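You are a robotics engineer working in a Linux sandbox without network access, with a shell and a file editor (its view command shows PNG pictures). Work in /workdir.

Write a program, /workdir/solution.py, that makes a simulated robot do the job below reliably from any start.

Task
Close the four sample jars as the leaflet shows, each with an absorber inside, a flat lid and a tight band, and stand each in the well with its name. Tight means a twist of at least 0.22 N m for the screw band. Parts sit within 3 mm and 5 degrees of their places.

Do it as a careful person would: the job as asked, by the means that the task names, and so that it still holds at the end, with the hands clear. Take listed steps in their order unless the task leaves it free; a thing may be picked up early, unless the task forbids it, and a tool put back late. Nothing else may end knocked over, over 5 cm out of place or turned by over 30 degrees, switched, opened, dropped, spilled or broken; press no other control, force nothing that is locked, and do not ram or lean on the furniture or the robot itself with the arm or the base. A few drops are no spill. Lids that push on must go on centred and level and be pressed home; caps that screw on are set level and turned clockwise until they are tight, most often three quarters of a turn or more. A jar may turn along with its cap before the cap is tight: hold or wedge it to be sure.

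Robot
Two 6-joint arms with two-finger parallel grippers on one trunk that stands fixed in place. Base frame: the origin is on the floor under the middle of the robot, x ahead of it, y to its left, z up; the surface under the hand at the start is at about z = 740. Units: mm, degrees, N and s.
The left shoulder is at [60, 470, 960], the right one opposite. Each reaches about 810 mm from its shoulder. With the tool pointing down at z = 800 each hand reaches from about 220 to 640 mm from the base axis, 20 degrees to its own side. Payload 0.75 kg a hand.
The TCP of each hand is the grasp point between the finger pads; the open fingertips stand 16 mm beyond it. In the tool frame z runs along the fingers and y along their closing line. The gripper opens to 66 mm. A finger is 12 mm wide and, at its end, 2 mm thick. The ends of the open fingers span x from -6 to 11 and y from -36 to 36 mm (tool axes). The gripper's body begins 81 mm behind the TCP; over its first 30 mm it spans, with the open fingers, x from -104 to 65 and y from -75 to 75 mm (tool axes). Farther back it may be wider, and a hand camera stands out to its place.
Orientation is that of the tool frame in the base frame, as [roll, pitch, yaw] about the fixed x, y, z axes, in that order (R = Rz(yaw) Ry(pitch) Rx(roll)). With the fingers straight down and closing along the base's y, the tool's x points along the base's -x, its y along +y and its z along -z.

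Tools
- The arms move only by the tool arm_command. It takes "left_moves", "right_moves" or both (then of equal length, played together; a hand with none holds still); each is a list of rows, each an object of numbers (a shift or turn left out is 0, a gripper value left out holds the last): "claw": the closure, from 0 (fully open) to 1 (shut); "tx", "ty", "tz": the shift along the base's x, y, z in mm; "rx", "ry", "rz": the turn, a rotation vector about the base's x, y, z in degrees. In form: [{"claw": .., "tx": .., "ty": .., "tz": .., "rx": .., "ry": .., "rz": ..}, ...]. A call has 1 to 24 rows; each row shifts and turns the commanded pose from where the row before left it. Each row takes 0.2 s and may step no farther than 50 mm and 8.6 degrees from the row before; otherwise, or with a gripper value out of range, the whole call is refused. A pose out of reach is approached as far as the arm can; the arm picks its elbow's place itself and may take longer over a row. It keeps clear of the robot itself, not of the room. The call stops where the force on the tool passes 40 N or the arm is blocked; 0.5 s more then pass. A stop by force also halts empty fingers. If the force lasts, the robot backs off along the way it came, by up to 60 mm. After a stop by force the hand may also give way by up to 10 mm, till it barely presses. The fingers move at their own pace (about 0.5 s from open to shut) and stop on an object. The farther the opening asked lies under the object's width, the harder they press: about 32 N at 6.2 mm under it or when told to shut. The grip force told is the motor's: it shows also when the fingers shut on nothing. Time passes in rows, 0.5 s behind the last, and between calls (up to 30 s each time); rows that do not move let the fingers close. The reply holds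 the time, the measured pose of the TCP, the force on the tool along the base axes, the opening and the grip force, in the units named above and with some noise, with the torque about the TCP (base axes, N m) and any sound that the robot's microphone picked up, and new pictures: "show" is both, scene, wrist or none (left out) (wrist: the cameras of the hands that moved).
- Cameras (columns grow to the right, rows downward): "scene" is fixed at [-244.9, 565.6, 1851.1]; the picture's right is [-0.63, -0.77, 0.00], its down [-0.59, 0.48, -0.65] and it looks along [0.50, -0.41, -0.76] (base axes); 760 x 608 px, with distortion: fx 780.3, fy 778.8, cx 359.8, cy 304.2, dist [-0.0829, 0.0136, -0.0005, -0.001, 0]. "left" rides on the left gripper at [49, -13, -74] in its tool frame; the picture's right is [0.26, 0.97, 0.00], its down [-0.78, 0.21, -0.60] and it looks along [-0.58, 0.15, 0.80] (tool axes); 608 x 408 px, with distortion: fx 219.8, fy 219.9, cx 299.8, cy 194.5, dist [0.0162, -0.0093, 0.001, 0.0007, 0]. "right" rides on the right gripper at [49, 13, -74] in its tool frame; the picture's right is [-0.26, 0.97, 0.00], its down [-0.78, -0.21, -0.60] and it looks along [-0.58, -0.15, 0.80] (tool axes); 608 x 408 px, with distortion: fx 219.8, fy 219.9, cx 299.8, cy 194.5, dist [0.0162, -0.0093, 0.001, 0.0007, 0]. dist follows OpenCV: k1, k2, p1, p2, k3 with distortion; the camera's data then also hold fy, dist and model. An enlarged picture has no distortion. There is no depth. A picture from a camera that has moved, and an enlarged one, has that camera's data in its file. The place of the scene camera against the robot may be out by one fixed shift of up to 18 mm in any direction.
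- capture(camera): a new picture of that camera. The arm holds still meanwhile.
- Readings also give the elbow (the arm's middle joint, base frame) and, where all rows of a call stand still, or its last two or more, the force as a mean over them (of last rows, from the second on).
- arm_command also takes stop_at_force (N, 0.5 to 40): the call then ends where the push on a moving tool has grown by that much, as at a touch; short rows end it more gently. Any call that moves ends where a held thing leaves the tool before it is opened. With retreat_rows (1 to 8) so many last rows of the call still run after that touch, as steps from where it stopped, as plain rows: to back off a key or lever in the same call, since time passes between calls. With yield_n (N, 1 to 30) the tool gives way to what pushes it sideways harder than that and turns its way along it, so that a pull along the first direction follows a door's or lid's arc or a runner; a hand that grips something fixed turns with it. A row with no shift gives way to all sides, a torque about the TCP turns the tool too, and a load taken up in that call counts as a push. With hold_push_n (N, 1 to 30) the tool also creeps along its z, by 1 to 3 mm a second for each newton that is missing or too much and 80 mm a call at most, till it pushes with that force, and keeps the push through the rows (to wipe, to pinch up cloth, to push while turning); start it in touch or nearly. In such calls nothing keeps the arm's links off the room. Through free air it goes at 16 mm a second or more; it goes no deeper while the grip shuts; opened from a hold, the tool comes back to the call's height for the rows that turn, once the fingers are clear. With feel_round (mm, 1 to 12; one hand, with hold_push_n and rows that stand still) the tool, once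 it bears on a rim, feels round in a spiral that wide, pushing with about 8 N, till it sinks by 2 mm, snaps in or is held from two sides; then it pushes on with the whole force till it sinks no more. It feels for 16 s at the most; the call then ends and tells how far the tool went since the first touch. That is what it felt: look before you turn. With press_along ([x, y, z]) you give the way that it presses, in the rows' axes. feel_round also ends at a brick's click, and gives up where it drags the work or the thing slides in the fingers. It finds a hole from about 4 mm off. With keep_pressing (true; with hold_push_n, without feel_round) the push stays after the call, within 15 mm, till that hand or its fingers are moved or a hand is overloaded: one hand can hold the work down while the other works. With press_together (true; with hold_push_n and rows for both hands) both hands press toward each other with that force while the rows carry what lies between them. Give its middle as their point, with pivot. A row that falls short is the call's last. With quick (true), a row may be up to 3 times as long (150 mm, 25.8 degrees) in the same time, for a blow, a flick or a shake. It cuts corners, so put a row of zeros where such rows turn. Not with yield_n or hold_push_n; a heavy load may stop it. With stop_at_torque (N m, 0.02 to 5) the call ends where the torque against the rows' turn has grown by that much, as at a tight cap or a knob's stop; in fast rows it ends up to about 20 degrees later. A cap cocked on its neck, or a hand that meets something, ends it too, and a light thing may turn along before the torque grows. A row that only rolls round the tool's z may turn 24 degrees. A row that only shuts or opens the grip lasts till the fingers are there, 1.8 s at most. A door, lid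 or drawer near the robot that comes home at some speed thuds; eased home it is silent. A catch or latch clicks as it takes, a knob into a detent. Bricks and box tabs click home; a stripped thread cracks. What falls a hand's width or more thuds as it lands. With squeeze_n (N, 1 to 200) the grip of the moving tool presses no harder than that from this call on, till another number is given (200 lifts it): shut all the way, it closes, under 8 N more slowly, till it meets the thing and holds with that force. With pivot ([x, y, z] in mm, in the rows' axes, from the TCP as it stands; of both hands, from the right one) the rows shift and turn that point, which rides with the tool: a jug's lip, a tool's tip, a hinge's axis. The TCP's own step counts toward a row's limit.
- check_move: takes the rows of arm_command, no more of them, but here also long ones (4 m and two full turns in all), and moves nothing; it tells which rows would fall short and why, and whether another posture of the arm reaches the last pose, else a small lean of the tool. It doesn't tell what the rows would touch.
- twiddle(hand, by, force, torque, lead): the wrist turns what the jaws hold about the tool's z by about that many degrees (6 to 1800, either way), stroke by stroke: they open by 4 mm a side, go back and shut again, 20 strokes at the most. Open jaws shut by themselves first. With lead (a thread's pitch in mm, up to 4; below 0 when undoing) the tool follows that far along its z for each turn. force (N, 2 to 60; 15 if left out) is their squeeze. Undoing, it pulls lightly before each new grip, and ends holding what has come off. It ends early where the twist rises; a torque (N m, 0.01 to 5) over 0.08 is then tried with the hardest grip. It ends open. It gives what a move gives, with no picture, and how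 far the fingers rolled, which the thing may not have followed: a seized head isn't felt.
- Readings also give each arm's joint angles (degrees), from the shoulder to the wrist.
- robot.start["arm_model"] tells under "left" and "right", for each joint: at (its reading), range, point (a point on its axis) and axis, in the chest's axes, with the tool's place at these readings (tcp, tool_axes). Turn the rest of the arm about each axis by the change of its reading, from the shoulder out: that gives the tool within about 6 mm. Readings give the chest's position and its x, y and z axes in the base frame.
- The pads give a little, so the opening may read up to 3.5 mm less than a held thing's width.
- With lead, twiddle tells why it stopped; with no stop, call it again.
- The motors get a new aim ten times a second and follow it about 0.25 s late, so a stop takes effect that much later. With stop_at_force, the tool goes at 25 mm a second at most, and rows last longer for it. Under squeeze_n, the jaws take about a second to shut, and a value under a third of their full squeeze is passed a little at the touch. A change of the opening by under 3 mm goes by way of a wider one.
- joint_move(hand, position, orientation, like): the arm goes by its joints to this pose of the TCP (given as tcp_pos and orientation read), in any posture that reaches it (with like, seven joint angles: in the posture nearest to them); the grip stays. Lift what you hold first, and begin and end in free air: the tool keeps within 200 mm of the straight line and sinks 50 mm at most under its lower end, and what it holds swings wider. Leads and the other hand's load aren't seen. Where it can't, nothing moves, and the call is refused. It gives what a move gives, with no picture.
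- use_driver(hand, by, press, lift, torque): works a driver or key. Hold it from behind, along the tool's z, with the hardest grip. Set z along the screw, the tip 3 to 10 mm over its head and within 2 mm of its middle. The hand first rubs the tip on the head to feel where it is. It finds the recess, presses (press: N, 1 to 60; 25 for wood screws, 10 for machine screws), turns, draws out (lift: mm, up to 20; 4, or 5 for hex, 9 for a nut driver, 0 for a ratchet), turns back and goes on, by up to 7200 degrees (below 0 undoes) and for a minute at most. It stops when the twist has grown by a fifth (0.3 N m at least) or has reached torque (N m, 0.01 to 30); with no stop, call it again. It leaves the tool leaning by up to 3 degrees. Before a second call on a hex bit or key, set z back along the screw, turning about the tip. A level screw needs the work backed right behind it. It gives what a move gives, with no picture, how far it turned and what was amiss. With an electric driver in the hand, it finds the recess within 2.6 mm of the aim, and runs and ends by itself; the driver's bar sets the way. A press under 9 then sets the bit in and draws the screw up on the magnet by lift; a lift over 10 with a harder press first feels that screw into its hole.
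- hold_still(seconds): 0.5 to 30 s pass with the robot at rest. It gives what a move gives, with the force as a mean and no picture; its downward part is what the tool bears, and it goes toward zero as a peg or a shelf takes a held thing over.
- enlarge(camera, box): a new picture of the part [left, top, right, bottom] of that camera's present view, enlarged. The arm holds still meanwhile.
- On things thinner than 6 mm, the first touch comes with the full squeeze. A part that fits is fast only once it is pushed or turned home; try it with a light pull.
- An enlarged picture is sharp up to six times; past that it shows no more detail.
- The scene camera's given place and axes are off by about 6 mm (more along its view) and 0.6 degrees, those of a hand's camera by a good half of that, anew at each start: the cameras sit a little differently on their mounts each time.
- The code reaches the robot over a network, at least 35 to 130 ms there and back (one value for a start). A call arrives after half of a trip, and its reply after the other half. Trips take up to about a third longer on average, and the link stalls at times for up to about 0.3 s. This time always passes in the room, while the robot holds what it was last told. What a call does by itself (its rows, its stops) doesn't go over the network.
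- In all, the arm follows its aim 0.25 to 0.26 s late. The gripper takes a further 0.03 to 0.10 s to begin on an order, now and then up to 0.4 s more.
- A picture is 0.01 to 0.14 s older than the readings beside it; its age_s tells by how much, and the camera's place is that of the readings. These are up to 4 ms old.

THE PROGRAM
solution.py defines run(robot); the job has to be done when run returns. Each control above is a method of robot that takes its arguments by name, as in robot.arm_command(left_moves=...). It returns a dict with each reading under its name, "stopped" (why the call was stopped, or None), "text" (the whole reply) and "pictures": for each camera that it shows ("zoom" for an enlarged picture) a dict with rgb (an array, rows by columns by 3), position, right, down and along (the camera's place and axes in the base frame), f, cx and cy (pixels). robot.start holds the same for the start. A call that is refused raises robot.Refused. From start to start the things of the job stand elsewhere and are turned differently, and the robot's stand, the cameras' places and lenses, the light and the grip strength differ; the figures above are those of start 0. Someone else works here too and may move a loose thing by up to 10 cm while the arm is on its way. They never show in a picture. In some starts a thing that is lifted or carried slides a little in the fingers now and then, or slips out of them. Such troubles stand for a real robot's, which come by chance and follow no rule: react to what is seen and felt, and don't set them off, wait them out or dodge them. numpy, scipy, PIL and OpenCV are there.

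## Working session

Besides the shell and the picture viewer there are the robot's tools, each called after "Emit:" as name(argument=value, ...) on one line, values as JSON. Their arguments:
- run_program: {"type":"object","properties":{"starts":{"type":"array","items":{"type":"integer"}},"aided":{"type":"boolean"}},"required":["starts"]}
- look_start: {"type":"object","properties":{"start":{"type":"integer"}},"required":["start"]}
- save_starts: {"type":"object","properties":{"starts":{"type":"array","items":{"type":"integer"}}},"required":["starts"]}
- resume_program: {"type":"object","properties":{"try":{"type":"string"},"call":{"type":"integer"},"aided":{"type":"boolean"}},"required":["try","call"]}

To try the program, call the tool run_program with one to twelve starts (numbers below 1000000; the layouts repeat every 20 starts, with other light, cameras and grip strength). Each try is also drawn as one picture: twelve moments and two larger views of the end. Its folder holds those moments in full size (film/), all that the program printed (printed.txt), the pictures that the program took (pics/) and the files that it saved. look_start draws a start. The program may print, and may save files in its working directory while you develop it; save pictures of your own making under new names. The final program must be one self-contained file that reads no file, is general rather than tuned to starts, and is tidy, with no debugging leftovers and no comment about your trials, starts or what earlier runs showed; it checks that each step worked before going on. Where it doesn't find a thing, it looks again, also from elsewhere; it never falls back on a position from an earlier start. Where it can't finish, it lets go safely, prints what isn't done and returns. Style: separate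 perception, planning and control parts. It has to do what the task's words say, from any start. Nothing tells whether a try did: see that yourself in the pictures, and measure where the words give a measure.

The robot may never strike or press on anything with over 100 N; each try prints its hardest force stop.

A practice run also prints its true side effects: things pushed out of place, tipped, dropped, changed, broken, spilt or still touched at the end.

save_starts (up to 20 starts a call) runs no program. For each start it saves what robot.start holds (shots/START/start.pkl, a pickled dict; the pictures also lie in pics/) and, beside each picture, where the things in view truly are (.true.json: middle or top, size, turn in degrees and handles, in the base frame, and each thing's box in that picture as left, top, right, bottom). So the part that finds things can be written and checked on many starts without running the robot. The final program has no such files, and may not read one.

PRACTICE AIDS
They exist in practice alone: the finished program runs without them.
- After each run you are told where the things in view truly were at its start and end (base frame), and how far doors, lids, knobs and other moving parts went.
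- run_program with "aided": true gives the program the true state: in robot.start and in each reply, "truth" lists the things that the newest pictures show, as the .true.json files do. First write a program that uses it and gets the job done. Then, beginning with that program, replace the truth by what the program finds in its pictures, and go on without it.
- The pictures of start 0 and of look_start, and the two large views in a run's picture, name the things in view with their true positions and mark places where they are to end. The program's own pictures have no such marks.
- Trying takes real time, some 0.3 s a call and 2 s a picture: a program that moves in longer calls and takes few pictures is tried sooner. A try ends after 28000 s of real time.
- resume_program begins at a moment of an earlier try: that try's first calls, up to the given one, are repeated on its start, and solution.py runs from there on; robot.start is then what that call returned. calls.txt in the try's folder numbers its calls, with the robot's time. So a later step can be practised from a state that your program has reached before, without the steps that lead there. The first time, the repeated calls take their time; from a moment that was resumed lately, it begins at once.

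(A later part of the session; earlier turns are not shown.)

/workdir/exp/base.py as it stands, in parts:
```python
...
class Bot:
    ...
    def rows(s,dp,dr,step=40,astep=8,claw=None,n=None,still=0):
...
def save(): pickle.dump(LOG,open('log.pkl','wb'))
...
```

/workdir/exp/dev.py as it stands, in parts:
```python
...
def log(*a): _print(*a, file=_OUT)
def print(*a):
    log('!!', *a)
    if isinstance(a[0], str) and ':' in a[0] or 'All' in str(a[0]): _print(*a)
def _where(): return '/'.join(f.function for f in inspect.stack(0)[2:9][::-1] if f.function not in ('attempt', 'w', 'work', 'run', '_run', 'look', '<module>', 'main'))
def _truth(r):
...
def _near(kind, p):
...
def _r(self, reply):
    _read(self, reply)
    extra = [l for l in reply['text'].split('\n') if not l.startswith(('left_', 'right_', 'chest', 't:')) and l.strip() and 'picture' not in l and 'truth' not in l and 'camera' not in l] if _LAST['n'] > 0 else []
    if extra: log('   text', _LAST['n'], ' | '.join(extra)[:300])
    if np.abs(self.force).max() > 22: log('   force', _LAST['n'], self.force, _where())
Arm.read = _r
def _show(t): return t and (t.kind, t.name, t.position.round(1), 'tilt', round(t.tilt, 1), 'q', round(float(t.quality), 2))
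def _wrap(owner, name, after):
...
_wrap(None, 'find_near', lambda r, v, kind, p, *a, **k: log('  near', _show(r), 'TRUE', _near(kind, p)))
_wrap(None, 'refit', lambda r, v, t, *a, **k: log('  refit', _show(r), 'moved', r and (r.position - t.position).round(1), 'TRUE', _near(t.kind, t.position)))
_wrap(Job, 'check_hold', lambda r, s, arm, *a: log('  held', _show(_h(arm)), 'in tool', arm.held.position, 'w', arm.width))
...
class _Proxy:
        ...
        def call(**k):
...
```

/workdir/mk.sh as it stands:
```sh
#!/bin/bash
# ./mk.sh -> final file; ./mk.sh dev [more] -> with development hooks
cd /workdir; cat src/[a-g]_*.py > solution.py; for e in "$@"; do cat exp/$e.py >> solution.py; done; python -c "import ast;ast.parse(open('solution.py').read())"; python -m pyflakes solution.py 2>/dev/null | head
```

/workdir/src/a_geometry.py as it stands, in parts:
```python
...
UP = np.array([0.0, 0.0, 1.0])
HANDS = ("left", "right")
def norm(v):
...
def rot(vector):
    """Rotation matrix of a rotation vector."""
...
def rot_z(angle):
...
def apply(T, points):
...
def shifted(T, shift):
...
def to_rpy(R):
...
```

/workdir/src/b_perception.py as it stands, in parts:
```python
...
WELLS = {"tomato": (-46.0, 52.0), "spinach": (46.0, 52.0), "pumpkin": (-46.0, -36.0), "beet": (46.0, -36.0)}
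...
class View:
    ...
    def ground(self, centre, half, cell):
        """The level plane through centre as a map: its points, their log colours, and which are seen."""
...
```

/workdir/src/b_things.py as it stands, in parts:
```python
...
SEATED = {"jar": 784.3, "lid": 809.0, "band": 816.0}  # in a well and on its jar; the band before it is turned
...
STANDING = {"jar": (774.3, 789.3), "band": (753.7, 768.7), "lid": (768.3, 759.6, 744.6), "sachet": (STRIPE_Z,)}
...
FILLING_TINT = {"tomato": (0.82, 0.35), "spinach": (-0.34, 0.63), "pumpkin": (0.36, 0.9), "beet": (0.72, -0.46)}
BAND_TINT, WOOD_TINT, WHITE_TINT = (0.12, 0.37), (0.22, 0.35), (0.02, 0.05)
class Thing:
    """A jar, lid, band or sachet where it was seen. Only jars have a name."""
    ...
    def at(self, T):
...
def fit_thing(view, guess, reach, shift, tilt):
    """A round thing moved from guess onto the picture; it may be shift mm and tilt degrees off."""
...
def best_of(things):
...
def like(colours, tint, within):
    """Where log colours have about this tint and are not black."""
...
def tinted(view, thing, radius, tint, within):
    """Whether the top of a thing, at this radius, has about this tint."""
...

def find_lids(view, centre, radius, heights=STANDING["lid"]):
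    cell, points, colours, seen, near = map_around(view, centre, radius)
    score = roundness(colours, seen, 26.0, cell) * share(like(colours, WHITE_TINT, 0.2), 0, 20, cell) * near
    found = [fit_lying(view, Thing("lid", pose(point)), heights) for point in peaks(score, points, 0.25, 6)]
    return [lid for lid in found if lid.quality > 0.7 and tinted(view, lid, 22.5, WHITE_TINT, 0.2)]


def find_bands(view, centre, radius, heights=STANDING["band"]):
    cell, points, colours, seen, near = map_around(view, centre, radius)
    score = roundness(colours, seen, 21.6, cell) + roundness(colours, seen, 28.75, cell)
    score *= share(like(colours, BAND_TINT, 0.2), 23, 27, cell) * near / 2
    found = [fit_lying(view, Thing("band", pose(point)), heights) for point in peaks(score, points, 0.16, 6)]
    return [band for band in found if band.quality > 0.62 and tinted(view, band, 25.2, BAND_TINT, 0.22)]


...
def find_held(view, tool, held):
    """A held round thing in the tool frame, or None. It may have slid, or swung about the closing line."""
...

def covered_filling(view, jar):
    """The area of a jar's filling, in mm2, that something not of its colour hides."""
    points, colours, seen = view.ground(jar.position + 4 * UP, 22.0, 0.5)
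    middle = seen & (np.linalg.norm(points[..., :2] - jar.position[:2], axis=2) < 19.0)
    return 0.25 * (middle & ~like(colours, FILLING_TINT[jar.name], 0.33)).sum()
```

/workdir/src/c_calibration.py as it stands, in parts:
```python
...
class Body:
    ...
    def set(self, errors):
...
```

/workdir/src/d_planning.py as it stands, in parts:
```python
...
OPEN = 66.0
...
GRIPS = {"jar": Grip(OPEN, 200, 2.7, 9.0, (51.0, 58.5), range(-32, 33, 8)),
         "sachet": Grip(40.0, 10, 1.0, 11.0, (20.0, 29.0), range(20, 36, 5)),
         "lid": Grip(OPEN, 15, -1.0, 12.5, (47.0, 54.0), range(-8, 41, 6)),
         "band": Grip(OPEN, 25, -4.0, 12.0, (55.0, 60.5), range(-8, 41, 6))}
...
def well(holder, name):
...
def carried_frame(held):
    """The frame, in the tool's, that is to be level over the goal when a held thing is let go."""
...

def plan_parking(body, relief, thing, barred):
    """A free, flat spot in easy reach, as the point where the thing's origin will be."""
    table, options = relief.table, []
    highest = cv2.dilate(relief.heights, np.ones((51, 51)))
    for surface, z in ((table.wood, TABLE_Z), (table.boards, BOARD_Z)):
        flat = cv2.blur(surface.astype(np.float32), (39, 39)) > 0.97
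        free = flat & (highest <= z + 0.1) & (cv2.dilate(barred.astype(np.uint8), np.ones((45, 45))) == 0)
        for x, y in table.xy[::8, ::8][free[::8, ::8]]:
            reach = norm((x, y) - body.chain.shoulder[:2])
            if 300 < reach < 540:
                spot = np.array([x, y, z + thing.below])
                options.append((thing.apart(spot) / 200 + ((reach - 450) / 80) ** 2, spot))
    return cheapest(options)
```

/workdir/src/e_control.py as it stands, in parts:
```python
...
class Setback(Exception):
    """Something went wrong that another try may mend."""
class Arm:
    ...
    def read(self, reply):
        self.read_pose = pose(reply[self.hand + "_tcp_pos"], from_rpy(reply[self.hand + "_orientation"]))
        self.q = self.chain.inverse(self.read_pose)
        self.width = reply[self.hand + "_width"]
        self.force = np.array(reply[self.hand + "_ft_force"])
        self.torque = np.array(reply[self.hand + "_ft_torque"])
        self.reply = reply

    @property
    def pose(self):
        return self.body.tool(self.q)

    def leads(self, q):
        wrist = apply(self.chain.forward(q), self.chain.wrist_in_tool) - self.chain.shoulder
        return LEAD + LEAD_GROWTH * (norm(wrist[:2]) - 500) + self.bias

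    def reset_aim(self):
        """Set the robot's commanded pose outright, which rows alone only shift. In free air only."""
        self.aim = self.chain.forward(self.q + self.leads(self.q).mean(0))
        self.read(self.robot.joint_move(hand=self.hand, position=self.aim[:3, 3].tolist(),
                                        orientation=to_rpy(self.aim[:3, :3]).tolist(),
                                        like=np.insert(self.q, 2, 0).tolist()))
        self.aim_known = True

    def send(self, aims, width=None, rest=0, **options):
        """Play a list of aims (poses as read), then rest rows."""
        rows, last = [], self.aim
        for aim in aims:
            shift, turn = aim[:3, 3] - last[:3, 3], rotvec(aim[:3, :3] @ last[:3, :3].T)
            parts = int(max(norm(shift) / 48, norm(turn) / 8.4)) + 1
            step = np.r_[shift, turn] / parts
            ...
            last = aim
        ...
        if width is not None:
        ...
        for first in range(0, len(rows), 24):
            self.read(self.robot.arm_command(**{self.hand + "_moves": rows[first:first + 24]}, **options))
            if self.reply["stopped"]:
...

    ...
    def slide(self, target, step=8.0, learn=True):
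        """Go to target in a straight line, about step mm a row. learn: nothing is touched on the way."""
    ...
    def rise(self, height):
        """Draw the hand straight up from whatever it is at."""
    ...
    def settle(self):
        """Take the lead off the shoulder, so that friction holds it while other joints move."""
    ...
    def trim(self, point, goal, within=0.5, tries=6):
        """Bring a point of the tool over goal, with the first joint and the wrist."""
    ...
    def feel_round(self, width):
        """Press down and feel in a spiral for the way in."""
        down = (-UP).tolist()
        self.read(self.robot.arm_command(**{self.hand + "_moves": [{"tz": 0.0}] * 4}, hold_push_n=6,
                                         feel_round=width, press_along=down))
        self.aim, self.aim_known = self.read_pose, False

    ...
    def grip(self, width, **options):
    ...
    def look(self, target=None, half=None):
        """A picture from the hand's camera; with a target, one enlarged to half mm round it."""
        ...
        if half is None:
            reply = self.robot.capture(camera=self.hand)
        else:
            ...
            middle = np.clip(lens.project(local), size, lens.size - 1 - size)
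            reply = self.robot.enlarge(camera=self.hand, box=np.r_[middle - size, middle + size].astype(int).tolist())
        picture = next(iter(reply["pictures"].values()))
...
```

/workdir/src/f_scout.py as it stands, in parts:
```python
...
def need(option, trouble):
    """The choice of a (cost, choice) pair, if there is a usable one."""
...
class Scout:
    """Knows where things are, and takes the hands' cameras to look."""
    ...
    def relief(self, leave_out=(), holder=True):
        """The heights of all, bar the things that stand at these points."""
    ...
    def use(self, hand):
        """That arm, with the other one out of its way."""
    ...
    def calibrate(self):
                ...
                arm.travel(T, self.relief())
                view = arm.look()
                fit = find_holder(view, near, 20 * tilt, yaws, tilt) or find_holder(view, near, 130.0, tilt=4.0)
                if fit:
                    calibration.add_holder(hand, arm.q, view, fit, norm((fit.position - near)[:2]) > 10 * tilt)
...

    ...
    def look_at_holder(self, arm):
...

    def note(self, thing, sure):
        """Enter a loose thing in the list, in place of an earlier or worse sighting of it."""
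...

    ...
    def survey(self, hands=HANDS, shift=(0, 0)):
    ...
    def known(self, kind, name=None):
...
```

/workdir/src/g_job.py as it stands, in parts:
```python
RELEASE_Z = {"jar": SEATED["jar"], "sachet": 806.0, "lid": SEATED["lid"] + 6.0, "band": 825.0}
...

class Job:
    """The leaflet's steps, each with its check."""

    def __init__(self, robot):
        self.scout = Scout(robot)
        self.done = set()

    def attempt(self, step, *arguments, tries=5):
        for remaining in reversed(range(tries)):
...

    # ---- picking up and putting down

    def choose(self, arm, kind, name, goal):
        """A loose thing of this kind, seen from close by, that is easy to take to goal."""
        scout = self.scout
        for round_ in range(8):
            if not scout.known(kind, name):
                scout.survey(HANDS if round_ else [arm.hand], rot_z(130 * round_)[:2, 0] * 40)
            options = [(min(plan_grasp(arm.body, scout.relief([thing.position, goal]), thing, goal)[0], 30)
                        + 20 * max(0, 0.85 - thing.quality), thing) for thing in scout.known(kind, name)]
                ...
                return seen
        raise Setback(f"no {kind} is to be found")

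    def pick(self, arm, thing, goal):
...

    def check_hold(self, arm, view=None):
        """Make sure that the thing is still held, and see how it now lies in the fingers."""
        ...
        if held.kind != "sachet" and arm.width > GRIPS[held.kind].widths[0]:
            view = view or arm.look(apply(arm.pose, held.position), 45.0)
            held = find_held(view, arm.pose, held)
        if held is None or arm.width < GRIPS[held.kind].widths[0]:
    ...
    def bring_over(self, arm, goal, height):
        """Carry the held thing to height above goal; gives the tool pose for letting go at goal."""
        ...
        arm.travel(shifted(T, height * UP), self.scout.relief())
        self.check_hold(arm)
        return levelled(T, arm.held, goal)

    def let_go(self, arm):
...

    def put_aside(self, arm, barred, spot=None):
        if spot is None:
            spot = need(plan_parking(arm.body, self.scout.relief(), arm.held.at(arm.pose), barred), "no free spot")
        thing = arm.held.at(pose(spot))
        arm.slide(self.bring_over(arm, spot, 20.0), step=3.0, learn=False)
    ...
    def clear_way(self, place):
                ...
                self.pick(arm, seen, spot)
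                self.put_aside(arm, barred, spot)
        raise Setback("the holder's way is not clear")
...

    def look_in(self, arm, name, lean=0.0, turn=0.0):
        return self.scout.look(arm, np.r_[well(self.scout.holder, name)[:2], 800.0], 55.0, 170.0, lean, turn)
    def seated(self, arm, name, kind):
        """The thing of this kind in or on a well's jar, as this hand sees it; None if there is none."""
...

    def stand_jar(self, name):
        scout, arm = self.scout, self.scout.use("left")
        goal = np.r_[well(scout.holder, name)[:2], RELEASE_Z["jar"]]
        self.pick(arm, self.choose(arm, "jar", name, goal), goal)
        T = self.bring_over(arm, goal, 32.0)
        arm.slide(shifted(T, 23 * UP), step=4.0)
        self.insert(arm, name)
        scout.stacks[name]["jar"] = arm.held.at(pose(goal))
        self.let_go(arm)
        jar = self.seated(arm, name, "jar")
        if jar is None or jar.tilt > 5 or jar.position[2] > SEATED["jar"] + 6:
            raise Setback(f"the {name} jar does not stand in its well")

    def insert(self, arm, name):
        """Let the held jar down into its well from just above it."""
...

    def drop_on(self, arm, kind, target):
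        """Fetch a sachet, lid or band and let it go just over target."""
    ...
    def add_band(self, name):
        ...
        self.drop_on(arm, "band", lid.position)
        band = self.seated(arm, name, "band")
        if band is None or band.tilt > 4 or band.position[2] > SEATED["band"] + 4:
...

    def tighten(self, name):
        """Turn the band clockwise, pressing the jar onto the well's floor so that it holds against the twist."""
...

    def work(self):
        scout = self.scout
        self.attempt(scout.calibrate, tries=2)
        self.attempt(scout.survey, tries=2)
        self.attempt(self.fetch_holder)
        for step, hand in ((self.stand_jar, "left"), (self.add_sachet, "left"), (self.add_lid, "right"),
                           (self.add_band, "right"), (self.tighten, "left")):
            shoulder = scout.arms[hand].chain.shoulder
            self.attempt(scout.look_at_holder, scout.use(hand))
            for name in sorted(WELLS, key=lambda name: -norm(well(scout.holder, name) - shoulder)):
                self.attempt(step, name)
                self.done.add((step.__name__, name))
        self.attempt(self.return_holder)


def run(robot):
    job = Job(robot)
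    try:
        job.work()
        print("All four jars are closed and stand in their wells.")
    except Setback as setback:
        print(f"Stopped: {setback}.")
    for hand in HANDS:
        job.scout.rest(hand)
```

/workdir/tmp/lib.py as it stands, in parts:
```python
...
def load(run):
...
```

View /workdir/tmp/a.png

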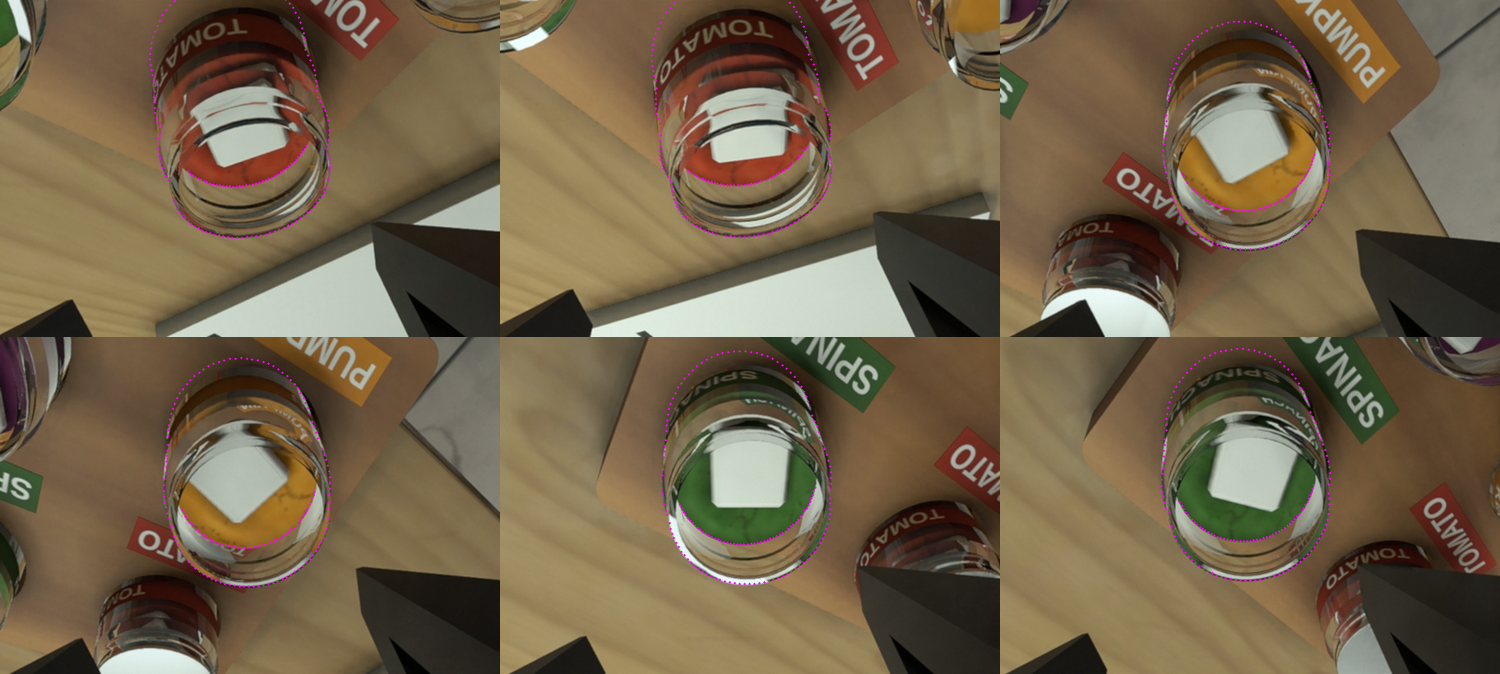

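```bash
cd /workdir; ls pics | head -20; ls runs; ls tmp; ls runs/001*/pics | head -30
```

```text
002_start1
003_start5
004_start5
005_start1
006_start1
006_start12
006_start5
007_start5
008_start1
008_start3
009_start1
010_start1
011_start1
012_start1
013_start1
014_start5
015_start5
016_start5
017_start1
017_start5
018_start5
019_start5
020_start1
021_start1
022_start1
023_start1
024_start16
025_start16
026_start22
026_start24
026_start25
026_start32
026_start33
026_start38
027_start1
027_start5
028_start5
a.png
an1.py
an2.py
an3.py
an4.py
an5.py
an6.py
an7.py
an8.py
an9.py
b.png
b1.py
cal.pkl
cols.py
dat.py
det.py
det2.py
j1.py
j2.py
j3.py
j4.py
jarfit.py
lay.py
lib.py
m0.png
m1.png
m2.png
m3.png
m4.png
maps.py
mont.py
mos.py
p1.py
plot.py
sheet.py
t1.py
t2.py
v.pyls: cannot access 'runs/001*/pics': No such file or directory
```

```bash
cd /workdir; ls runs/002_start1 runs/002_start1/pics | head -60; ls runs/003_start5/pics | head -30
```

```text
runs/002_start1:
pics

runs/002_start1/pics:
000_scene.pngls: cannot access 'runs/003_start5/pics': No such file or directory
```

```bash
cd /workdir; python - <<'E'
import json
t=json.load(open('shots/1/pics/000_scene.true.json')) if __import__('os').path.exists('shots/1/pics/000_scene.true.json') else None
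import glob; print(glob.glob('shots/1/**',recursive=True))
t=t if isinstance(t,list) else t['things']
for k in t: print(k)
E
```

```text
['shots/1/', 'shots/1/start.pkl', 'shots/1/pics', 'shots/1/pics/000_scene.png', 'shots/1/pics/000_left.json', 'shots/1/pics/000_left.png', 'shots/1/pics/000_scene.json', 'shots/1/pics/000_scene.true.json', 'shots/1/pics/000_right.true.json', 'shots/1/pics/000_right.png', 'shots/1/pics/000_left.true.json', 'shots/1/pics/000_right.json']
{'name': 'jar holder', 'centre': [411.0, 80.0, 753.0], 'size': [180.0, 190.0, 26.0], 'yaw': 70.0, 'tilt': 0, 'foot_top_z': [740.0, 766.0], 'box': [317, 268, 444, 373]}
{'name': 'tomato jar', 'centre': [601.0, 176.0, 769.0], 'size': [56.0, 56.0, 58.0], 'yaw': 54.0, 'tilt': 0, 'foot_top_z': [740.0, 798.0], 'box': [259, 293, 290, 331]}
{'name': 'small absorber sachet', 'centre': [592.0, 474.0, 760.0], 'size': [26.0, 28.0, 6.0], 'yaw': -86.0, 'tilt': 90, 'foot_top_z': [746.0, 774.0], 'box': [179, 425, 191, 441]}
{'name': 'flat lid', 'centre': [514.0, -170.0, 766.0], 'size': [52.0, 52.0, 5.0], 'yaw': -88.0, 'tilt': 0, 'foot_top_z': [764.0, 768.0], 'box': [376, 215, 399, 231]}
{'name': 'spinach jar', 'centre': [422.0, 321.0, 784.0], 'size': [56.0, 56.0, 58.0], 'yaw': -116.0, 'tilt': 0, 'foot_top_z': [755.0, 813.0], 'box': [298, 378, 332, 422]}
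{'name': 'small absorber sachet', 'centre': [596.0, 418.0, 760.0], 'size': [26.0, 28.0, 6.0], 'yaw': -86.0, 'tilt': 90, 'foot_top_z': [746.0, 774.0], 'box': [197, 400, 209, 418]}
{'name': 'flat lid', 'centre': [603.0, -166.0, 766.0], 'size': [52.0, 52.0, 5.0], 'yaw': -88.0, 'tilt': 0, 'foot_top_z': [764.0, 768.0], 'box': [342, 205, 364, 220]}
{'name': 'small absorber sachet', 'centre': [600.0, 362.0, 760.0], 'size': [26.0, 28.0, 6.0], 'yaw': -86.0, 'tilt': 90, 'foot_top_z': [746.0, 774.0], 'box': [214, 375, 225, 393]}
{'name': 'flat lid', 'centre': [606.0, -255.0, 766.0], 'size': [52.0, 52.0, 5.0], 'yaw': -88.0, 'tilt': 0, 'foot_top_z': [764.0, 768.0], 'box': [358, 184, 379, 198]}
{'name': 'beet jar', 'centre': [474.0, 520.0, 778.0], 'size': [56.0, 56.0, 58.0], 'yaw': 27.0, 'tilt': 30, 'foot_top_z': [734.0, 822.0]}
{'name': 'small absorber sachet', 'centre': [604.0, 306.0, 760.0], 'size': [26.0, 28.0, 6.0], 'yaw': -86.0, 'tilt': 90, 'foot_top_z': [746.0, 774.0], 'box': [230, 353, 241, 369]}
{'name': 'flat lid', 'centre': [610.0, -344.0, 766.0], 'size': [52.0, 52.0, 5.0], 'yaw': -88.0, 'tilt': 0, 'foot_top_z': [764.0, 768.0], 'box': [372, 165, 393, 178]}
{'name': 'screw band', 'centre': [536.0, -300.0, 762.0], 'size': [59.0, 59.0, 14.0], 'yaw': 95.0, 'tilt': 0, 'foot_top_z': [755.0, 768.0], 'box': [391, 181, 414, 201]}
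{'name': 'screw band', 'centre': [595.0, -425.0, 747.0], 'size': [59.0, 59.0, 14.0], 'yaw': 131.0, 'tilt': 0, 'foot_top_z': [740.0, 753.0], 'box': [390, 154, 412, 170]}
{'name': 'screw band', 'centre': [389.0, -173.0, 762.0], 'size': [59.0, 59.0, 14.0], 'yaw': -165.0, 'tilt': 0, 'foot_top_z': [755.0, 768.0], 'box': [425, 231, 451, 253]}
{'name': 'screw band', 'centre': [309.0, -337.0, 747.0], 'size': [59.0, 59.0, 14.0], 'yaw': 83.0, 'tilt': 0, 'foot_top_z': [740.0, 753.0], 'box': [481, 205, 507, 225]}
```

```bash
cd /workdir; cat > solution.py <<'E'
from PIL import Image
import numpy as np
def run(robot):
    p=robot.start['pictures']['scene']
    Image.fromarray(np.asarray(p['rgb'])).save('s.png')
    r=robot.enlarge(camera='scene',box=[190,150,400,340])
    Image.fromarray(np.asarray(r['pictures']['zoom']['rgb'])).save('z.png')
E
```

```text
(no output)
```

View /workdir/shots/1/pics/000_scene.png

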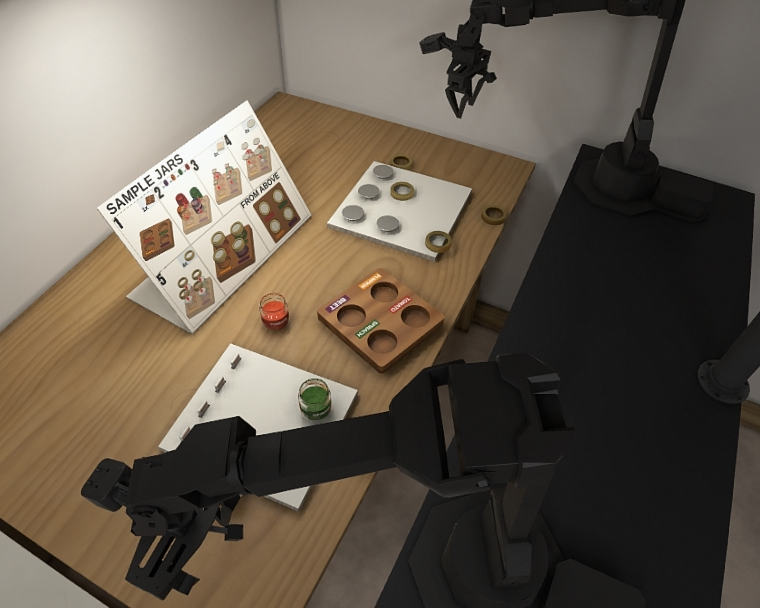

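```bash
cd /workdir; python - <<'E'
import re
p='src/b_things.py'; s=open(p).read()
s=s.replace('''def find_lids(view, centre, radius, heights=STANDING["lid"]):''','''def looks_right(view, thing):
    """Whether a fitted round thing has the colour of its kind."""
    if thing.kind == "jar":
        return filling_map(view, thing, 23.0)[0].sum() > 150 / 0.5 ** 2
    return tinted(view, thing, *{"lid": (22.5, WHITE_TINT, 0.2), "band": (25.2, BAND_TINT, 0.22)}[thing.kind])


def find_lids(view, centre, radius, heights=STANDING["lid"]):''')
s=s.replace("lid.quality > 0.7 and tinted(view, lid, 22.5, WHITE_TINT, 0.2)]","lid.quality > 0.7 and looks_right(view, lid)]")
s=s.replace("band.quality > 0.62 and tinted(view, band, 25.2, BAND_TINT, 0.22)]","band.quality > 0.62 and looks_right(view, band)]")
i=s.index('def covered_filling')
s=s[:i]+'''def find_seated(view, kind, centre, name):
    """The jar in a well, or the lid or band on that jar, even if it lies askew; None if there is none."""
    level = Thing(kind, pose(np.r_[centre[:2], SEATED[kind]]), name if kind == "jar" else None)
    best = fit_thing(view, level, 3.0, (3, 3, 2), 0.3 if kind == "jar" else 2.0)
    for shift, tilt in (((3, 0, 0), 0), ((4, 0, 3), 7), ((8, 0, 7), 12)):
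        if best.quality < (0.7 if kind == "jar" else 0.88):
            guesses = [level.at(pose(level.position + rot_z(turn) @ shift, rot(rot_z(turn) @ [0, -tilt, 0])))
                       for turn in range(0, 360, 60)]
            best = best_of([best] + [fit_thing(view, guess, 3.0, 3.0, 1.0 + tilt / 2) for guess in guesses])
    return best if best.quality > 0.62 and looks_right(view, best) else None


def filling_map(view, jar, radius):
    """Where the middle of a jar's filling shows its own colour, and where another, in cells of 0.5 mm."""
    points, colours, seen = view.ground(jar.position + 4 * UP, radius, 0.5)
    middle = seen & (np.linalg.norm(points[..., :2] - jar.position[:2], axis=2) < radius)
    own = like(colours, FILLING_TINT[jar.name], 0.33)
    return middle & own, middle & ~own


def covered_filling(view, jar):
    """The area of a jar's filling, in mm2, that something hides."""
    return filling_map(view, jar, 19.0)[1].sum() * 0.5 ** 2
'''
open(p,'w').write(s)
E
cd tmp; cat > t2.py <<'E'
from lib import *
P=load('028')
H=pose((361.9,82.7,766),rot_z(-80.7))
ims=[]
for i,p in enumerate(P[:96]):
    if 'look_in' not in p['tag']: continue
    v=p['view']; name=min(WELLS,key=lambda n:norm(well(H,n)[:2]-p['target'][:2])); c=p['target']
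    out=[]
    for kind in ('band','lid','jar'):
        t0=time.time(); t=find_seated(v,kind,c,name)
        out.append(t and (kind,t.position.round(1),round(t.tilt,1),round(float(t.quality),2), kind=='jar' and covered_filling(v,t)))
    print(i,p['hand'],name,out,round(time.time()-t0,2))
E
python t2.py
```

```text
38 left spinach [None, None, ('jar', array([421.9,  42.7, 784.9]), 0.1, 0.93, np.float64(0.0))] 0.03
43 left beet [None, None, ('jar', array([335.7,  30.2, 784.6]), 0.0, 0.95, np.float64(0.0))] 0.02
48 left tomato [None, None, ('jar', array([406.3, 133.7, 785.2]), 0.1, 0.96, np.float64(0.0))] 0.02
53 left pumpkin [None, None, ('jar', array([319.7, 120. , 781.7]), 0.0, 0.94, np.float64(0.0))] 0.02
57 left spinach [None, None, ('jar', array([421.6,  43.3, 784.8]), 0.1, 0.92, np.float64(650.25))] 0.03
60 left beet [None, None, ('jar', array([336.4,  29.8, 781.7]), 0.2, 0.93, np.float64(691.25))] 0.02
63 left tomato [None, None, ('jar', array([407.2, 133.9, 782. ]), 0.1, 1.0, np.float64(677.5))] 0.02
66 left pumpkin [None, None, ('jar', array([321.3, 119.7, 781.7]), 0.1, 0.93, np.float64(662.0))] 0.02
68 right tomato [None, None, ('jar', array([405.6, 135.1, 784.8]), 0.1, 0.81, np.float64(721.0))] 0.03
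69 right tomato [None, None, ('jar', array([405.7, 135.2, 785. ]), 0.1, 0.75, np.float64(731.75))] 0.03
73 right tomato [None, ('lid', array([406.9, 136.2, 809.1]), 0.2, 1.0, False), None] 0.36
74 right pumpkin [None, None, ('jar', array([320.1, 122.9, 783.1]), 0.3, 0.75, np.float64(674.25))] 0.03
75 right pumpkin [None, None, ('jar', array([320.7, 123. , 782.6]), 0.3, 0.78, np.float64(679.75))] 0.02
79 right pumpkin [None, ('lid', array([319.3, 122.2, 809.5]), 0.2, 1.0, False), None] 0.27
80 right spinach [None, None, ('jar', array([420.5,  44.1, 784.8]), 0.2, 0.72, np.float64(653.5))] 0.03
81 right spinach [None, None, ('jar', array([420.6,  44.3, 784.2]), 0.0, 0.78, np.float64(660.25))] 0.02
85 right spinach [None, ('lid', array([417.4,  48.6, 810.7]), 7.1, 0.99, False), None] 0.26
86 right spinach [None, ('lid', array([417.4,  48.6, 811.1]), 6.9, 1.0, False), None] 0.27
87 right spinach [None, ('lid', array([417.6,  48.8, 810.8]), 7.1, 1.0, False), None] 0.27
88 right spinach [None, ('lid', array([417.4,  48.9, 811.3]), 7.0, 1.0, False), None] 0.29
92 right spinach [None, ('lid', array([420.7,  44.8, 813.2]), 6.1, 1.0, False), None] 0.28
93 right spinach [None, ('lid', array([420.4,  45.2, 813.5]), 6.2, 0.99, False), None] 0.27
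94 right spinach [None, ('lid', array([420.8,  44.9, 813.4]), 6.6, 1.0, False), None] 0.29
95 right spinach [None, ('lid', array([420.5,  45.1, 813.6]), 6.2, 1.0, False), None] 0.28
```

```bash
cd /workdir; python - <<'E'
p='src/g_job.py'; s=open(p).read()
i=s.index('    def attempt(');j=s.index('    # ---- picking up')
s=s[:i]+'''    def attempt(self, step, *arguments, tries=4):
        """Run a step until it goes through; tells whether it did."""
        for _ in range(tries):
            try:
                step(*arguments)
                return True
            except Setback as setback:
                print(f"Setback: {setback}.")
                self.recover()
                if isinstance(setback, Missing):
                    break
        return False

    def recover(self):
        """Get the working hand empty and into free air."""
        arm = self.scout.arms[self.scout.active or "left"]
        for _ in range(3):
            try:
                if arm.held and arm.width > GRIPS[arm.held.kind].widths[0]:
                    arm.rise(30.0)
                    self.put_aside(arm)
                else:
                    arm.held = None
                    arm.grip(OPEN)
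                    arm.rise(40.0)
                return
            except Setback as setback:
                print(f"Setback: {setback}.")

'''+s[j:]
s=s.replace('''        for round_ in range(8):
            if not scout.known(kind, name):
                scout.survey(HANDS if round_ else [arm.hand], rot_z(130 * round_)[:2, 0] * 40)
            options =''','''        searches = [([arm.hand], (0, 0)), (HANDS, (-35, 30)), (HANDS, (30, -35))]
        while scout.known(kind, name) or searches:
            if not scout.known(kind, name):
                scout.survey(*searches.pop(0))
            options =''')
s=s.replace('raise Setback(f"no {kind} is to be found")','raise Missing(f"no {kind} is to be found")')
s=s.replace('''    def put_aside(self, arm, barred, spot=None):
        if spot is None:
            spot = need(plan_parking(arm.body, self.scout.relief(), arm.held.at(arm.pose), barred), "no free spot")
        thing = arm.held.at(pose(spot))''','''    def put_aside(self, arm, spot=None):
        if spot is None:
            spot = need(plan_parking(arm.body, self.scout.relief(), arm.held.at(arm.pose)), "no free spot")
        thing = arm.held.at(pose(spot))''')
s=s.replace("self.put_aside(arm, barred, spot)","self.put_aside(arm, spot)")
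i=s.index('    def look_in(');j=s.index('    def insert(')
s=s[:i]+'''    def stand_jar(self, name):
        scout, arm = self.scout, self.scout.use("left")
        goal = np.r_[well(scout.holder, name)[:2], RELEASE_Z["jar"]]
        jar = scout.stacks[name].pop("jar", None) or self.choose(arm, "jar", name, goal)
        self.pick(arm, jar, goal)
        T = self.bring_over(arm, goal, 32.0)
        arm.slide(shifted(T, 25 * UP), step=3.0)
        self.insert(arm, name)
        scout.stacks[name]["jar"] = arm.held.at(pose(goal))
        self.let_go(arm)
        if not sits_well(scout.examine(arm, name, ["jar"]), "jar"):
            raise Setback(f"the {name} jar does not stand in its well")

'''+s[j:]
s=s.replace('''            view = arm.look()
            self.check_hold(arm, view)
            view.hide''','''            self.check_hold(arm)
            view = arm.look()
            view.hide''')
s=s.replace('''    def check_hold(self, arm, view=None):''','''    def check_hold(self, arm):''')
s=s.replace('''            view = view or arm.look(apply(arm.pose, held.position), 45.0)
            held = find_held(view, arm.pose, held)''','''            held = find_held(arm.look(apply(arm.pose, held.position), 45.0), arm.pose, held)''')
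i=s.index('    def drop_on(');j=s.index('    def tighten(')
s=s[:i]+'''    def drop_on(self, arm, thing, goal):
        """Fetch a sachet, lid or band and let it go at goal, just over its jar."""
        self.pick(arm, thing, goal)
        T = self.bring_over(arm, goal, 25.0 if thing.kind == "sachet" else 14.0)
        arm.slide(T, step=3.0)
        arm.settle()
        arm.trim(carried_frame(arm.held)[:3, 3], goal, within=0.4 if thing.kind == "band" else 0.8)
        self.let_go(arm)

    def add_sachet(self, name):
        scout, arm = self.scout, self.scout.use("left")
        goal = np.r_[scout.stacks[name]["jar"].position[:2], RELEASE_Z["sachet"]]
        self.drop_on(arm, self.choose(arm, "sachet", None, goal), goal)
        area = covered_filling(scout.look_in(arm, name, -8), scout.stacks[name]["jar"])
        print("area", area)
        if area < 150:
            raise Setback(f"no sachet lies in the {name} jar")

    def cover(self, name, kind, under):
        """Lay a lid on a jar, or a band on its lid; one that lies askew is taken up and laid on anew."""
        scout, arm = self.scout, self.scout.use("right")
        stack = scout.stacks[name]
        for _ in range(4):
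            top = scout.examine(arm, name, [kind, under])
            if sits_well(top, kind):
                return
            if top is None or under not in stack:
                raise Setback(f"the {name} jar is not ready for its {kind}")
            goal = np.r_[stack[under].position[:2], RELEASE_Z[kind]]
            self.drop_on(arm, stack.pop(kind, None) or self.choose(arm, kind, None, goal), goal)
        raise Setback(f"the {kind} does not sit level on the {name} jar")

    def add_lid(self, name):
        self.cover(name, "lid", "jar")

    def add_band(self, name):
        self.cover(name, "band", "lid")

'''+s[j:]
s=s.replace('''band = self.seated(arm, name, "band")''','''band = scout.examine(arm, name, ["band"])''')
i=s.index('    def work(')
s=s[:i]+'''    def work(self):
        """Do the job; gives what is left undone."""
        scout = self.scout
        if not (self.attempt(scout.calibrate, tries=2) and self.attempt(scout.survey, tries=2)):
            return ["everything: the holder was not found"]
        self.attempt(self.fetch_holder)
        undone = {}
        for step, hand, words in ((self.stand_jar, "left", "is not in its well"), (self.add_sachet, "left", "has no absorber"),
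                                  (self.add_lid, "right", "has no lid"), (self.add_band, "right", "has no band"),
                                  (self.tighten, "left", "is not tight")):
            shoulder = scout.arms[hand].chain.shoulder
            self.attempt(lambda: scout.look_at_holder(scout.use(hand)))
            for name in sorted(WELLS, key=lambda name: -norm(well(scout.holder, name) - shoulder)):
                if name not in undone and not self.attempt(step, name):
                    undone[name] = f"the {name} jar {words}"
        if not self.attempt(self.return_holder):
            undone["holder"] = "the holder is not back in its place"
        return list(undone.values())


def run(robot):
    job = Job(robot)
    undone = job.work()
    for hand in HANDS:
        job.attempt(job.scout.rest, hand)
    print("Not done: " + "; ".join(undone) + "." if undone else "All four jars are closed and stand in their wells.")
'''
s=s.replace('''        self.scout = Scout(robot)
        self.done = set()
''','''        self.scout = Scout(robot)
''')
s=s.replace('''

class Job:''','''

class Missing(Setback):
    """A thing was looked for everywhere in vain."""


def sits_well(thing, kind):
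    """Whether what tops a well is of this kind and lies level at its height."""
    return thing is not None and thing.kind == kind and thing.tilt < 3.5 and thing.position[2] < SEATED[kind] + 3.5


class Job:''')
open(p,'w').write(s)

p='src/f_scout.py'; s=open(p).read()
s=s.replace('''    def note(self, thing, sure):''','''    def look_in(self, arm, name, lean, turn=0.0):
        return self.look(arm, np.r_[well(self.holder, name)[:2], 800.0], 55.0, 170.0, lean, turn)

    def examine(self, arm, name, kinds):
        """What tops a well, as this hand sees it: a thing of the first of these kinds that is there, or None."""
        stack = self.stacks[name]
        for turn in (0, 45):
            view = self.look_in(arm, name, 0 if "jar" in kinds else 15, turn)
            for kind in kinds:
                stack.pop(kind, None)
                thing = find_seated(view, kind, well(self.holder, name), name)
                if thing:
                    stack[kind] = thing
                    return thing

    def note(self, thing, sure):''')
open(p,'w').write(s)

p='src/d_planning.py'; s=open(p).read()
s=s.replace('''def plan_parking(body, relief, thing, barred):''','''def plan_parking(body, relief, thing, barred=None):''')
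s=s.replace('''    highest = cv2.dilate(relief.heights, np.ones((51, 51)))
''','''    highest = cv2.dilate(relief.heights, np.ones((51, 51)))
    allowed = True if barred is None else cv2.dilate(barred.astype(np.uint8), np.ones((45, 45))) == 0
''')
s=s.replace("free = flat & (highest <= z + 0.1) & (cv2.dilate(barred.astype(np.uint8), np.ones((45, 45))) == 0)","free = flat & (highest <= z + 0.1) & allowed")
open(p,'w').write(s)

p='src/e_control.py'; s=open(p).read()
s=s.replace('''    @property
    def pose(self):''','''    def call(self, control, **arguments):
        try:
            return getattr(self.robot, control)(**arguments)
        except self.robot.Refused as refusal:
            raise Setback(f"{control} was refused: {refusal}") from None

    @property
    def pose(self):''')
s=s.replace('''self.read(self.robot.joint_move(hand=self.hand, position=self.aim[:3, 3].tolist(),
                                        orientation=to_rpy(self.aim[:3, :3]).tolist(),
                                        like=np.insert(self.q, 2, 0).tolist()))''','''self.read(self.call("joint_move", hand=self.hand, position=self.aim[:3, 3].tolist(),
                            orientation=to_rpy(self.aim[:3, :3]).tolist(), like=np.insert(self.q, 2, 0).tolist()))''')
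s=s.replace('self.read(self.robot.arm_command(**{self.hand + "_moves": rows[first:first + 24]}, **options))','self.read(self.call("arm_command", **{self.hand + "_moves": rows[first:first + 24]}, **options))')
s=s.replace('''        down = (-UP).tolist()
        self.read(self.robot.arm_command(**{self.hand + "_moves": [{"tz": 0.0}] * 4}, hold_push_n=6,
                                         feel_round=width, press_along=down))''','''        self.read(self.call("arm_command", **{self.hand + "_moves": [{"tz": 0.0}] * 4}, hold_push_n=6,
                            feel_round=width, press_along=(-UP).tolist()))''')
s=s.replace('self.robot.capture(camera=self.hand)','self.call("capture", camera=self.hand)')
s=s.replace('self.robot.enlarge(camera=self.hand, box','self.call("enlarge", camera=self.hand, box')
open(p,'w').write(s)

p='exp/dev.py'; s=open(p).read()
s=s.replace("and 'camera' not in l]","and 'camera' not in l and 'joints allow' not in l]")
s=s.replace("    if np.abs(self.force).max() > 22:","    if np.abs(self.force).max() > 30:")
s=s.replace("_wrap(None, 'refit',","_wrap(None, 'find_seated', lambda r, v, kind, p, *a, **k: r and log('  seated', _show(r), 'TRUE', _near(kind, p)))\n_wrap(None, 'refit',")
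s=s.replace("if isinstance(a[0], str) and ':' in a[0] or 'All' in str(a[0])","if isinstance(a[0], str) and ':' in a[0] or 'All' in str(a[0])")
s=s.replace("'<module>', 'main'))","'<module>', 'main', '_a', '_l', '<lambda>'))")
open(p,'w').write(s)
E
./mk.sh dev; grep -n "text" runs/028_start5/o.txt | grep -v "joints allow" | head; grep "text" runs/028_start5/o.txt | head -2
```

```text
   text 2 left joints allow a turn about the tool's z of: [170.0, -170.0]
   text 5 right joints allow a turn about the tool's z of: [170.0, -170.0]
```

Emit:
run_program(starts=[5,1,12], aided=true)

```text
start 5: the program ran to its end; ended at 1232 s after 731 calls; force stops 4, the hardest at 40 N; side effects: sj band3 on the floor; picture: runs/029_start5/film.png
truly, at the start (base frame, mm): jar holder middle [536.0, 60.0, 753.0], turned -82.0 degrees; tomato jar middle [324.0, 123.0, 769.0], turned 172.0 degrees; flat lid middle [486.0, -136.0, 766.0], turned -90.0 degrees; spinach jar middle [399.0, 238.0, 769.0], turned 176.0 degrees; small absorber sachet middle [581.0, 386.0, 760.0], turned -100.0 degrees; flat lid middle [575.0, -136.0, 766.0], turned -90.0 degrees; pumpkin jar middle [655.0, 409.0, 769.0], turned -81.0 degrees; small absorber sachet middle [571.0, 331.0, 760.0], turned -100.0 degrees; flat lid middle [575.0, -225.0, 766.0], turned -90.0 degrees; beet jar middle [365.0, 442.0, 784.0], turned 47.0 degrees; small absorber sachet middle [561.0, 276.0, 760.0], turned -100.0 degrees; flat lid middle [575.0, -314.0, 766.0], turned -90.0 degrees; screw band middle [394.0, -409.0, 747.0], turned -101.0 degrees; screw band middle [342.0, -16.0, 747.0], turned 148.0 degrees; screw band middle [309.0, -214.0, 747.0], turned -8.0 degrees; screw band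 middle [399.0, -114.0, 762.0], turned 42.0 degrees
truly, at the end (base frame, mm): jar holder middle [418.0, 65.0, 753.0], turned -82.0 degrees; tomato jar middle [461.0, 118.0, 779.0], turned 170.0 degrees; flat lid middle [512.0, 12.0, 768.0], turned -69.0 degrees; spinach jar middle [471.0, 30.0, 786.0], turned 60.0 degrees; flat lid middle [461.0, 118.0, 807.0], turned -91.0 degrees; pumpkin jar middle [374.0, 105.0, 779.0], turned -121.0 degrees; flat lid middle [374.0, 105.0, 807.0], turned -58.0 degrees; beet jar middle [388.0, 14.0, 779.0], turned -15.0 degrees; flat lid middle [387.0, 13.0, 807.0], turned -46.0 degrees; screw band middle [379.0, 103.0, 811.0], turned -124.0 degrees; screw band middle [461.0, 118.0, 809.0], turned 70.0 degrees; screw band middle [388.0, 14.0, 809.0], turned 6.0 degrees; screw band middle [535.0, 132.0, 7.0], turned 157.0 degrees; jar board middle [476.0, 377.0, 747.0], turned -100.0 degrees; lid board middle [486.0, -225.0, 752.0], turned -90.0 degrees
Setback: the tomato jar is not ready for its band.
Setback: the tomato jar is not ready for its band.
Setback: the tomato jar is not ready for its band.
Setback: the tomato jar is not ready for its band.
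Setback: the beet jar is not ready for its band.
Setback: the beet jar is not ready for its band.
Setback: the beet jar is not ready for its band.
Setback: the beet jar is not ready for its band.
Setback: the fingers missed the band.
Setback: the band on the spinach jar is not tight.
Setback: the band on the spinach jar is not tight.
Setback: the band on the spinach jar is not tight.
Setback: the left arm stopped: stopped in row 22 (left hand): the force on the tool passed its limit at 40 N (the readings are from after the stop); the commanded pose is now the measured one.
Setback: the left arm stopped: stopped in row 23 (left hand): the force on the tool passed its limit at 40 N (the readings are from after the stop); the commanded pose is now the measured one.
Setback: the left arm stopped: stopped in row 21 (left hand): the force on the tool passed its limit at 40 N (the readings are from after the stop); the commanded pose is now the measured one.
Setback: the left arm stopped: stopped in row 22 (left hand): the force on the tool passed its limit at 40 N (the readings are from after the stop); the commanded pose is now the measured one.
Setback: the holder is not where it was.
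Setback: the holder is not where it was.
Setback: the holder is not where it was.
Setback: the holder is not where it was.
Not done: the tomato jar has no band; the beet jar has no band; the spinach jar is not tight; the pumpkin jar is not tight; the holder is not back in its place.

start 1: the program ran to its end; ended at 1242 s after 733 calls; force stops 0; side effects: none; picture: runs/029_start1/film.png
truly, at the start (base frame, mm): jar holder middle [411.0, 80.0, 753.0], turned 70.0 degrees; tomato jar middle [601.0, 176.0, 769.0], turned 54.0 degrees; small absorber sachet middle [592.0, 474.0, 760.0], turned -86.0 degrees; flat lid middle [514.0, -170.0, 766.0], turned -88.0 degrees; spinach jar middle [422.0, 321.0, 784.0], turned -116.0 degrees; small absorber sachet middle [596.0, 418.0, 760.0], turned -86.0 degrees; flat lid middle [603.0, -166.0, 766.0], turned -88.0 degrees; small absorber sachet middle [600.0, 362.0, 760.0], turned -86.0 degrees; flat lid middle [606.0, -255.0, 766.0], turned -88.0 degrees; beet jar middle [474.0, 520.0, 778.0], turned 27.0 degrees; small absorber sachet middle [604.0, 306.0, 760.0], turned -86.0 degrees; flat lid middle [610.0, -344.0, 766.0], turned -88.0 degrees; screw band middle [536.0, -300.0, 762.0], turned 95.0 degrees; screw band middle [595.0, -425.0, 747.0], turned 131.0 degrees; screw band middle [389.0, -173.0, 762.0], turned -165.0 degrees; screw band middle [309.0, -337.0, 747.0], turned 83.0 degrees
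truly, at the end (base frame, mm): jar holder middle [404.0, 80.0, 753.0], turned 70.0 degrees; tomato jar middle [341.0, 54.0, 779.0], turned 41.0 degrees; small absorber sachet middle [592.0, 474.0, 760.0], turned -86.0 degrees; flat lid middle [514.0, -170.0, 766.0], turned -88.0 degrees; spinach jar middle [371.0, 141.0, 779.0], turned -88.0 degrees; flat lid middle [371.0, 142.0, 807.0], turned -13.0 degrees; pumpkin jar middle [459.0, 110.0, 787.0], turned -134.0 degrees; flat lid middle [341.0, 54.0, 807.0], turned -39.0 degrees; beet jar middle [474.0, 520.0, 778.0], turned 27.0 degrees; screw band middle [371.0, 141.0, 805.0], turned -119.0 degrees; screw band middle [487.0, 102.0, 796.0], turned -129.0 degrees; screw band middle [445.0, -208.0, 762.0], turned -156.0 degrees; screw band middle [341.0, 54.0, 809.0], turned 0.0 degrees; jar board middle [499.0, 383.0, 747.0], turned -86.0 degrees; lid board middle [517.0, -259.0, 752.0], turned -88.0 degrees
Setback: no jar is to be found.
Setback: the band is no longer where it was.
Setback: the fingers missed the band.
Setback: the band on the pumpkin jar is not tight.
Setback: the band on the pumpkin jar is not tight.
Setback: the band on the pumpkin jar is not tight.
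Setback: the band on the tomato jar is not tight.
Setback: the band on the tomato jar is not tight.
Setback: the band on the tomato jar is not tight.
Setback: the band on the tomato jar is not tight.
Setback: the band on the spinach jar is not tight.
Setback: the band on the spinach jar is not tight.
Setback: the band on the spinach jar is not tight.
Setback: the band on the spinach jar is not tight.
Not done: the beet jar is not in its well; the pumpkin jar is not tight; the tomato jar is not tight; the spinach jar is not tight.

start 12: the program ran to its end; ended at 1343 s after 796 calls; force stops 0; side effects: none; picture: runs/029_start12/film.png
truly, at the start (base frame, mm): jar holder middle [420.0, 35.0, 753.0], turned 93.0 degrees; tomato jar middle [399.0, 178.0, 776.0], turned -22.0 degrees; small absorber sachet middle [474.0, 423.0, 760.0], turned -80.0 degrees; flat lid middle [401.0, -173.0, 766.0], turned -86.0 degrees; spinach jar middle [303.0, 320.0, 784.0], turned -133.0 degrees; small absorber sachet middle [483.0, 368.0, 760.0], turned -80.0 degrees; flat lid middle [490.0, -166.0, 766.0], turned -86.0 degrees; pumpkin jar middle [240.0, 58.0, 769.0], turned -78.0 degrees; small absorber sachet middle [493.0, 313.0, 760.0], turned -80.0 degrees; flat lid middle [497.0, -255.0, 766.0], turned -86.0 degrees; beet jar middle [285.0, 213.0, 784.0], turned 41.0 degrees; small absorber sachet middle [502.0, 258.0, 760.0], turned -80.0 degrees; flat lid middle [504.0, -343.0, 766.0], turned -86.0 degrees; screw band middle [409.0, -243.0, 762.0], turned -89.0 degrees; screw band middle [291.0, -303.0, 762.0], turned 116.0 degrees; screw band middle [428.0, -373.0, 762.0], turned 23.0 degrees
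truly, at the end (base frame, mm): jar holder middle [422.0, 42.0, 753.0], turned 93.0 degrees; tomato jar middle [372.0, -5.0, 779.0], turned -11.0 degrees; flat lid middle [368.0, 87.0, 807.0], turned -86.0 degrees; spinach jar middle [367.0, 86.0, 779.0], turned -164.0 degrees; flat lid middle [410.0, 151.0, 753.0], turned -6.0 degrees; pumpkin jar middle [460.0, -1.0, 779.0], turned -140.0 degrees; small absorber sachet middle [377.0, -2.0, 787.0], turned 115.0 degrees; flat lid middle [454.0, 91.0, 807.0], turned -130.0 degrees; beet jar middle [455.0, 91.0, 779.0], turned 46.0 degrees; small absorber sachet middle [453.0, -3.0, 787.0], turned -61.0 degrees; flat lid middle [248.0, 171.0, 742.0], turned -84.0 degrees; screw band middle [409.0, -243.0, 762.0], turned -89.0 degrees; screw band middle [272.0, 39.0, 747.0], turned -107.0 degrees; screw band middle [370.0, 93.0, 810.0], turned 19.0 degrees; screw band middle [455.0, 91.0, 809.0], turned 146.0 degrees; jar board middle [390.0, 324.0, 747.0], turned -80.0 degrees
Setback: the fingers missed the lid.
Setback: the fingers missed the lid.
Setback: the fingers missed the lid.
Setback: the fingers missed the lid.
Setback: the fingers missed the lid.
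Setback: no way to grasp the lid.
Setback: no way to grasp the lid.
Setback: no way to grasp the lid.
Setback: no way to grasp the lid.
Setback: no way to grasp the lid.
Setback: no way to grasp the lid.
Setback: no way to grasp the lid.
Setback: no way to grasp the lid.
Setback: the beet jar is not ready for its band.
Setback: the beet jar is not ready for its band.
Setback: the beet jar is not ready for its band.
Setback: the beet jar is not ready for its band.
Setback: the spinach jar is not ready for its band.
Setback: the spinach jar is not ready for its band.
Setback: the spinach jar is not ready for its band.
Setback: the spinach jar is not ready for its band.
Not done: the pumpkin jar has no lid; the tomato jar has no lid; the beet jar has no band; the spinach jar has no band.
```

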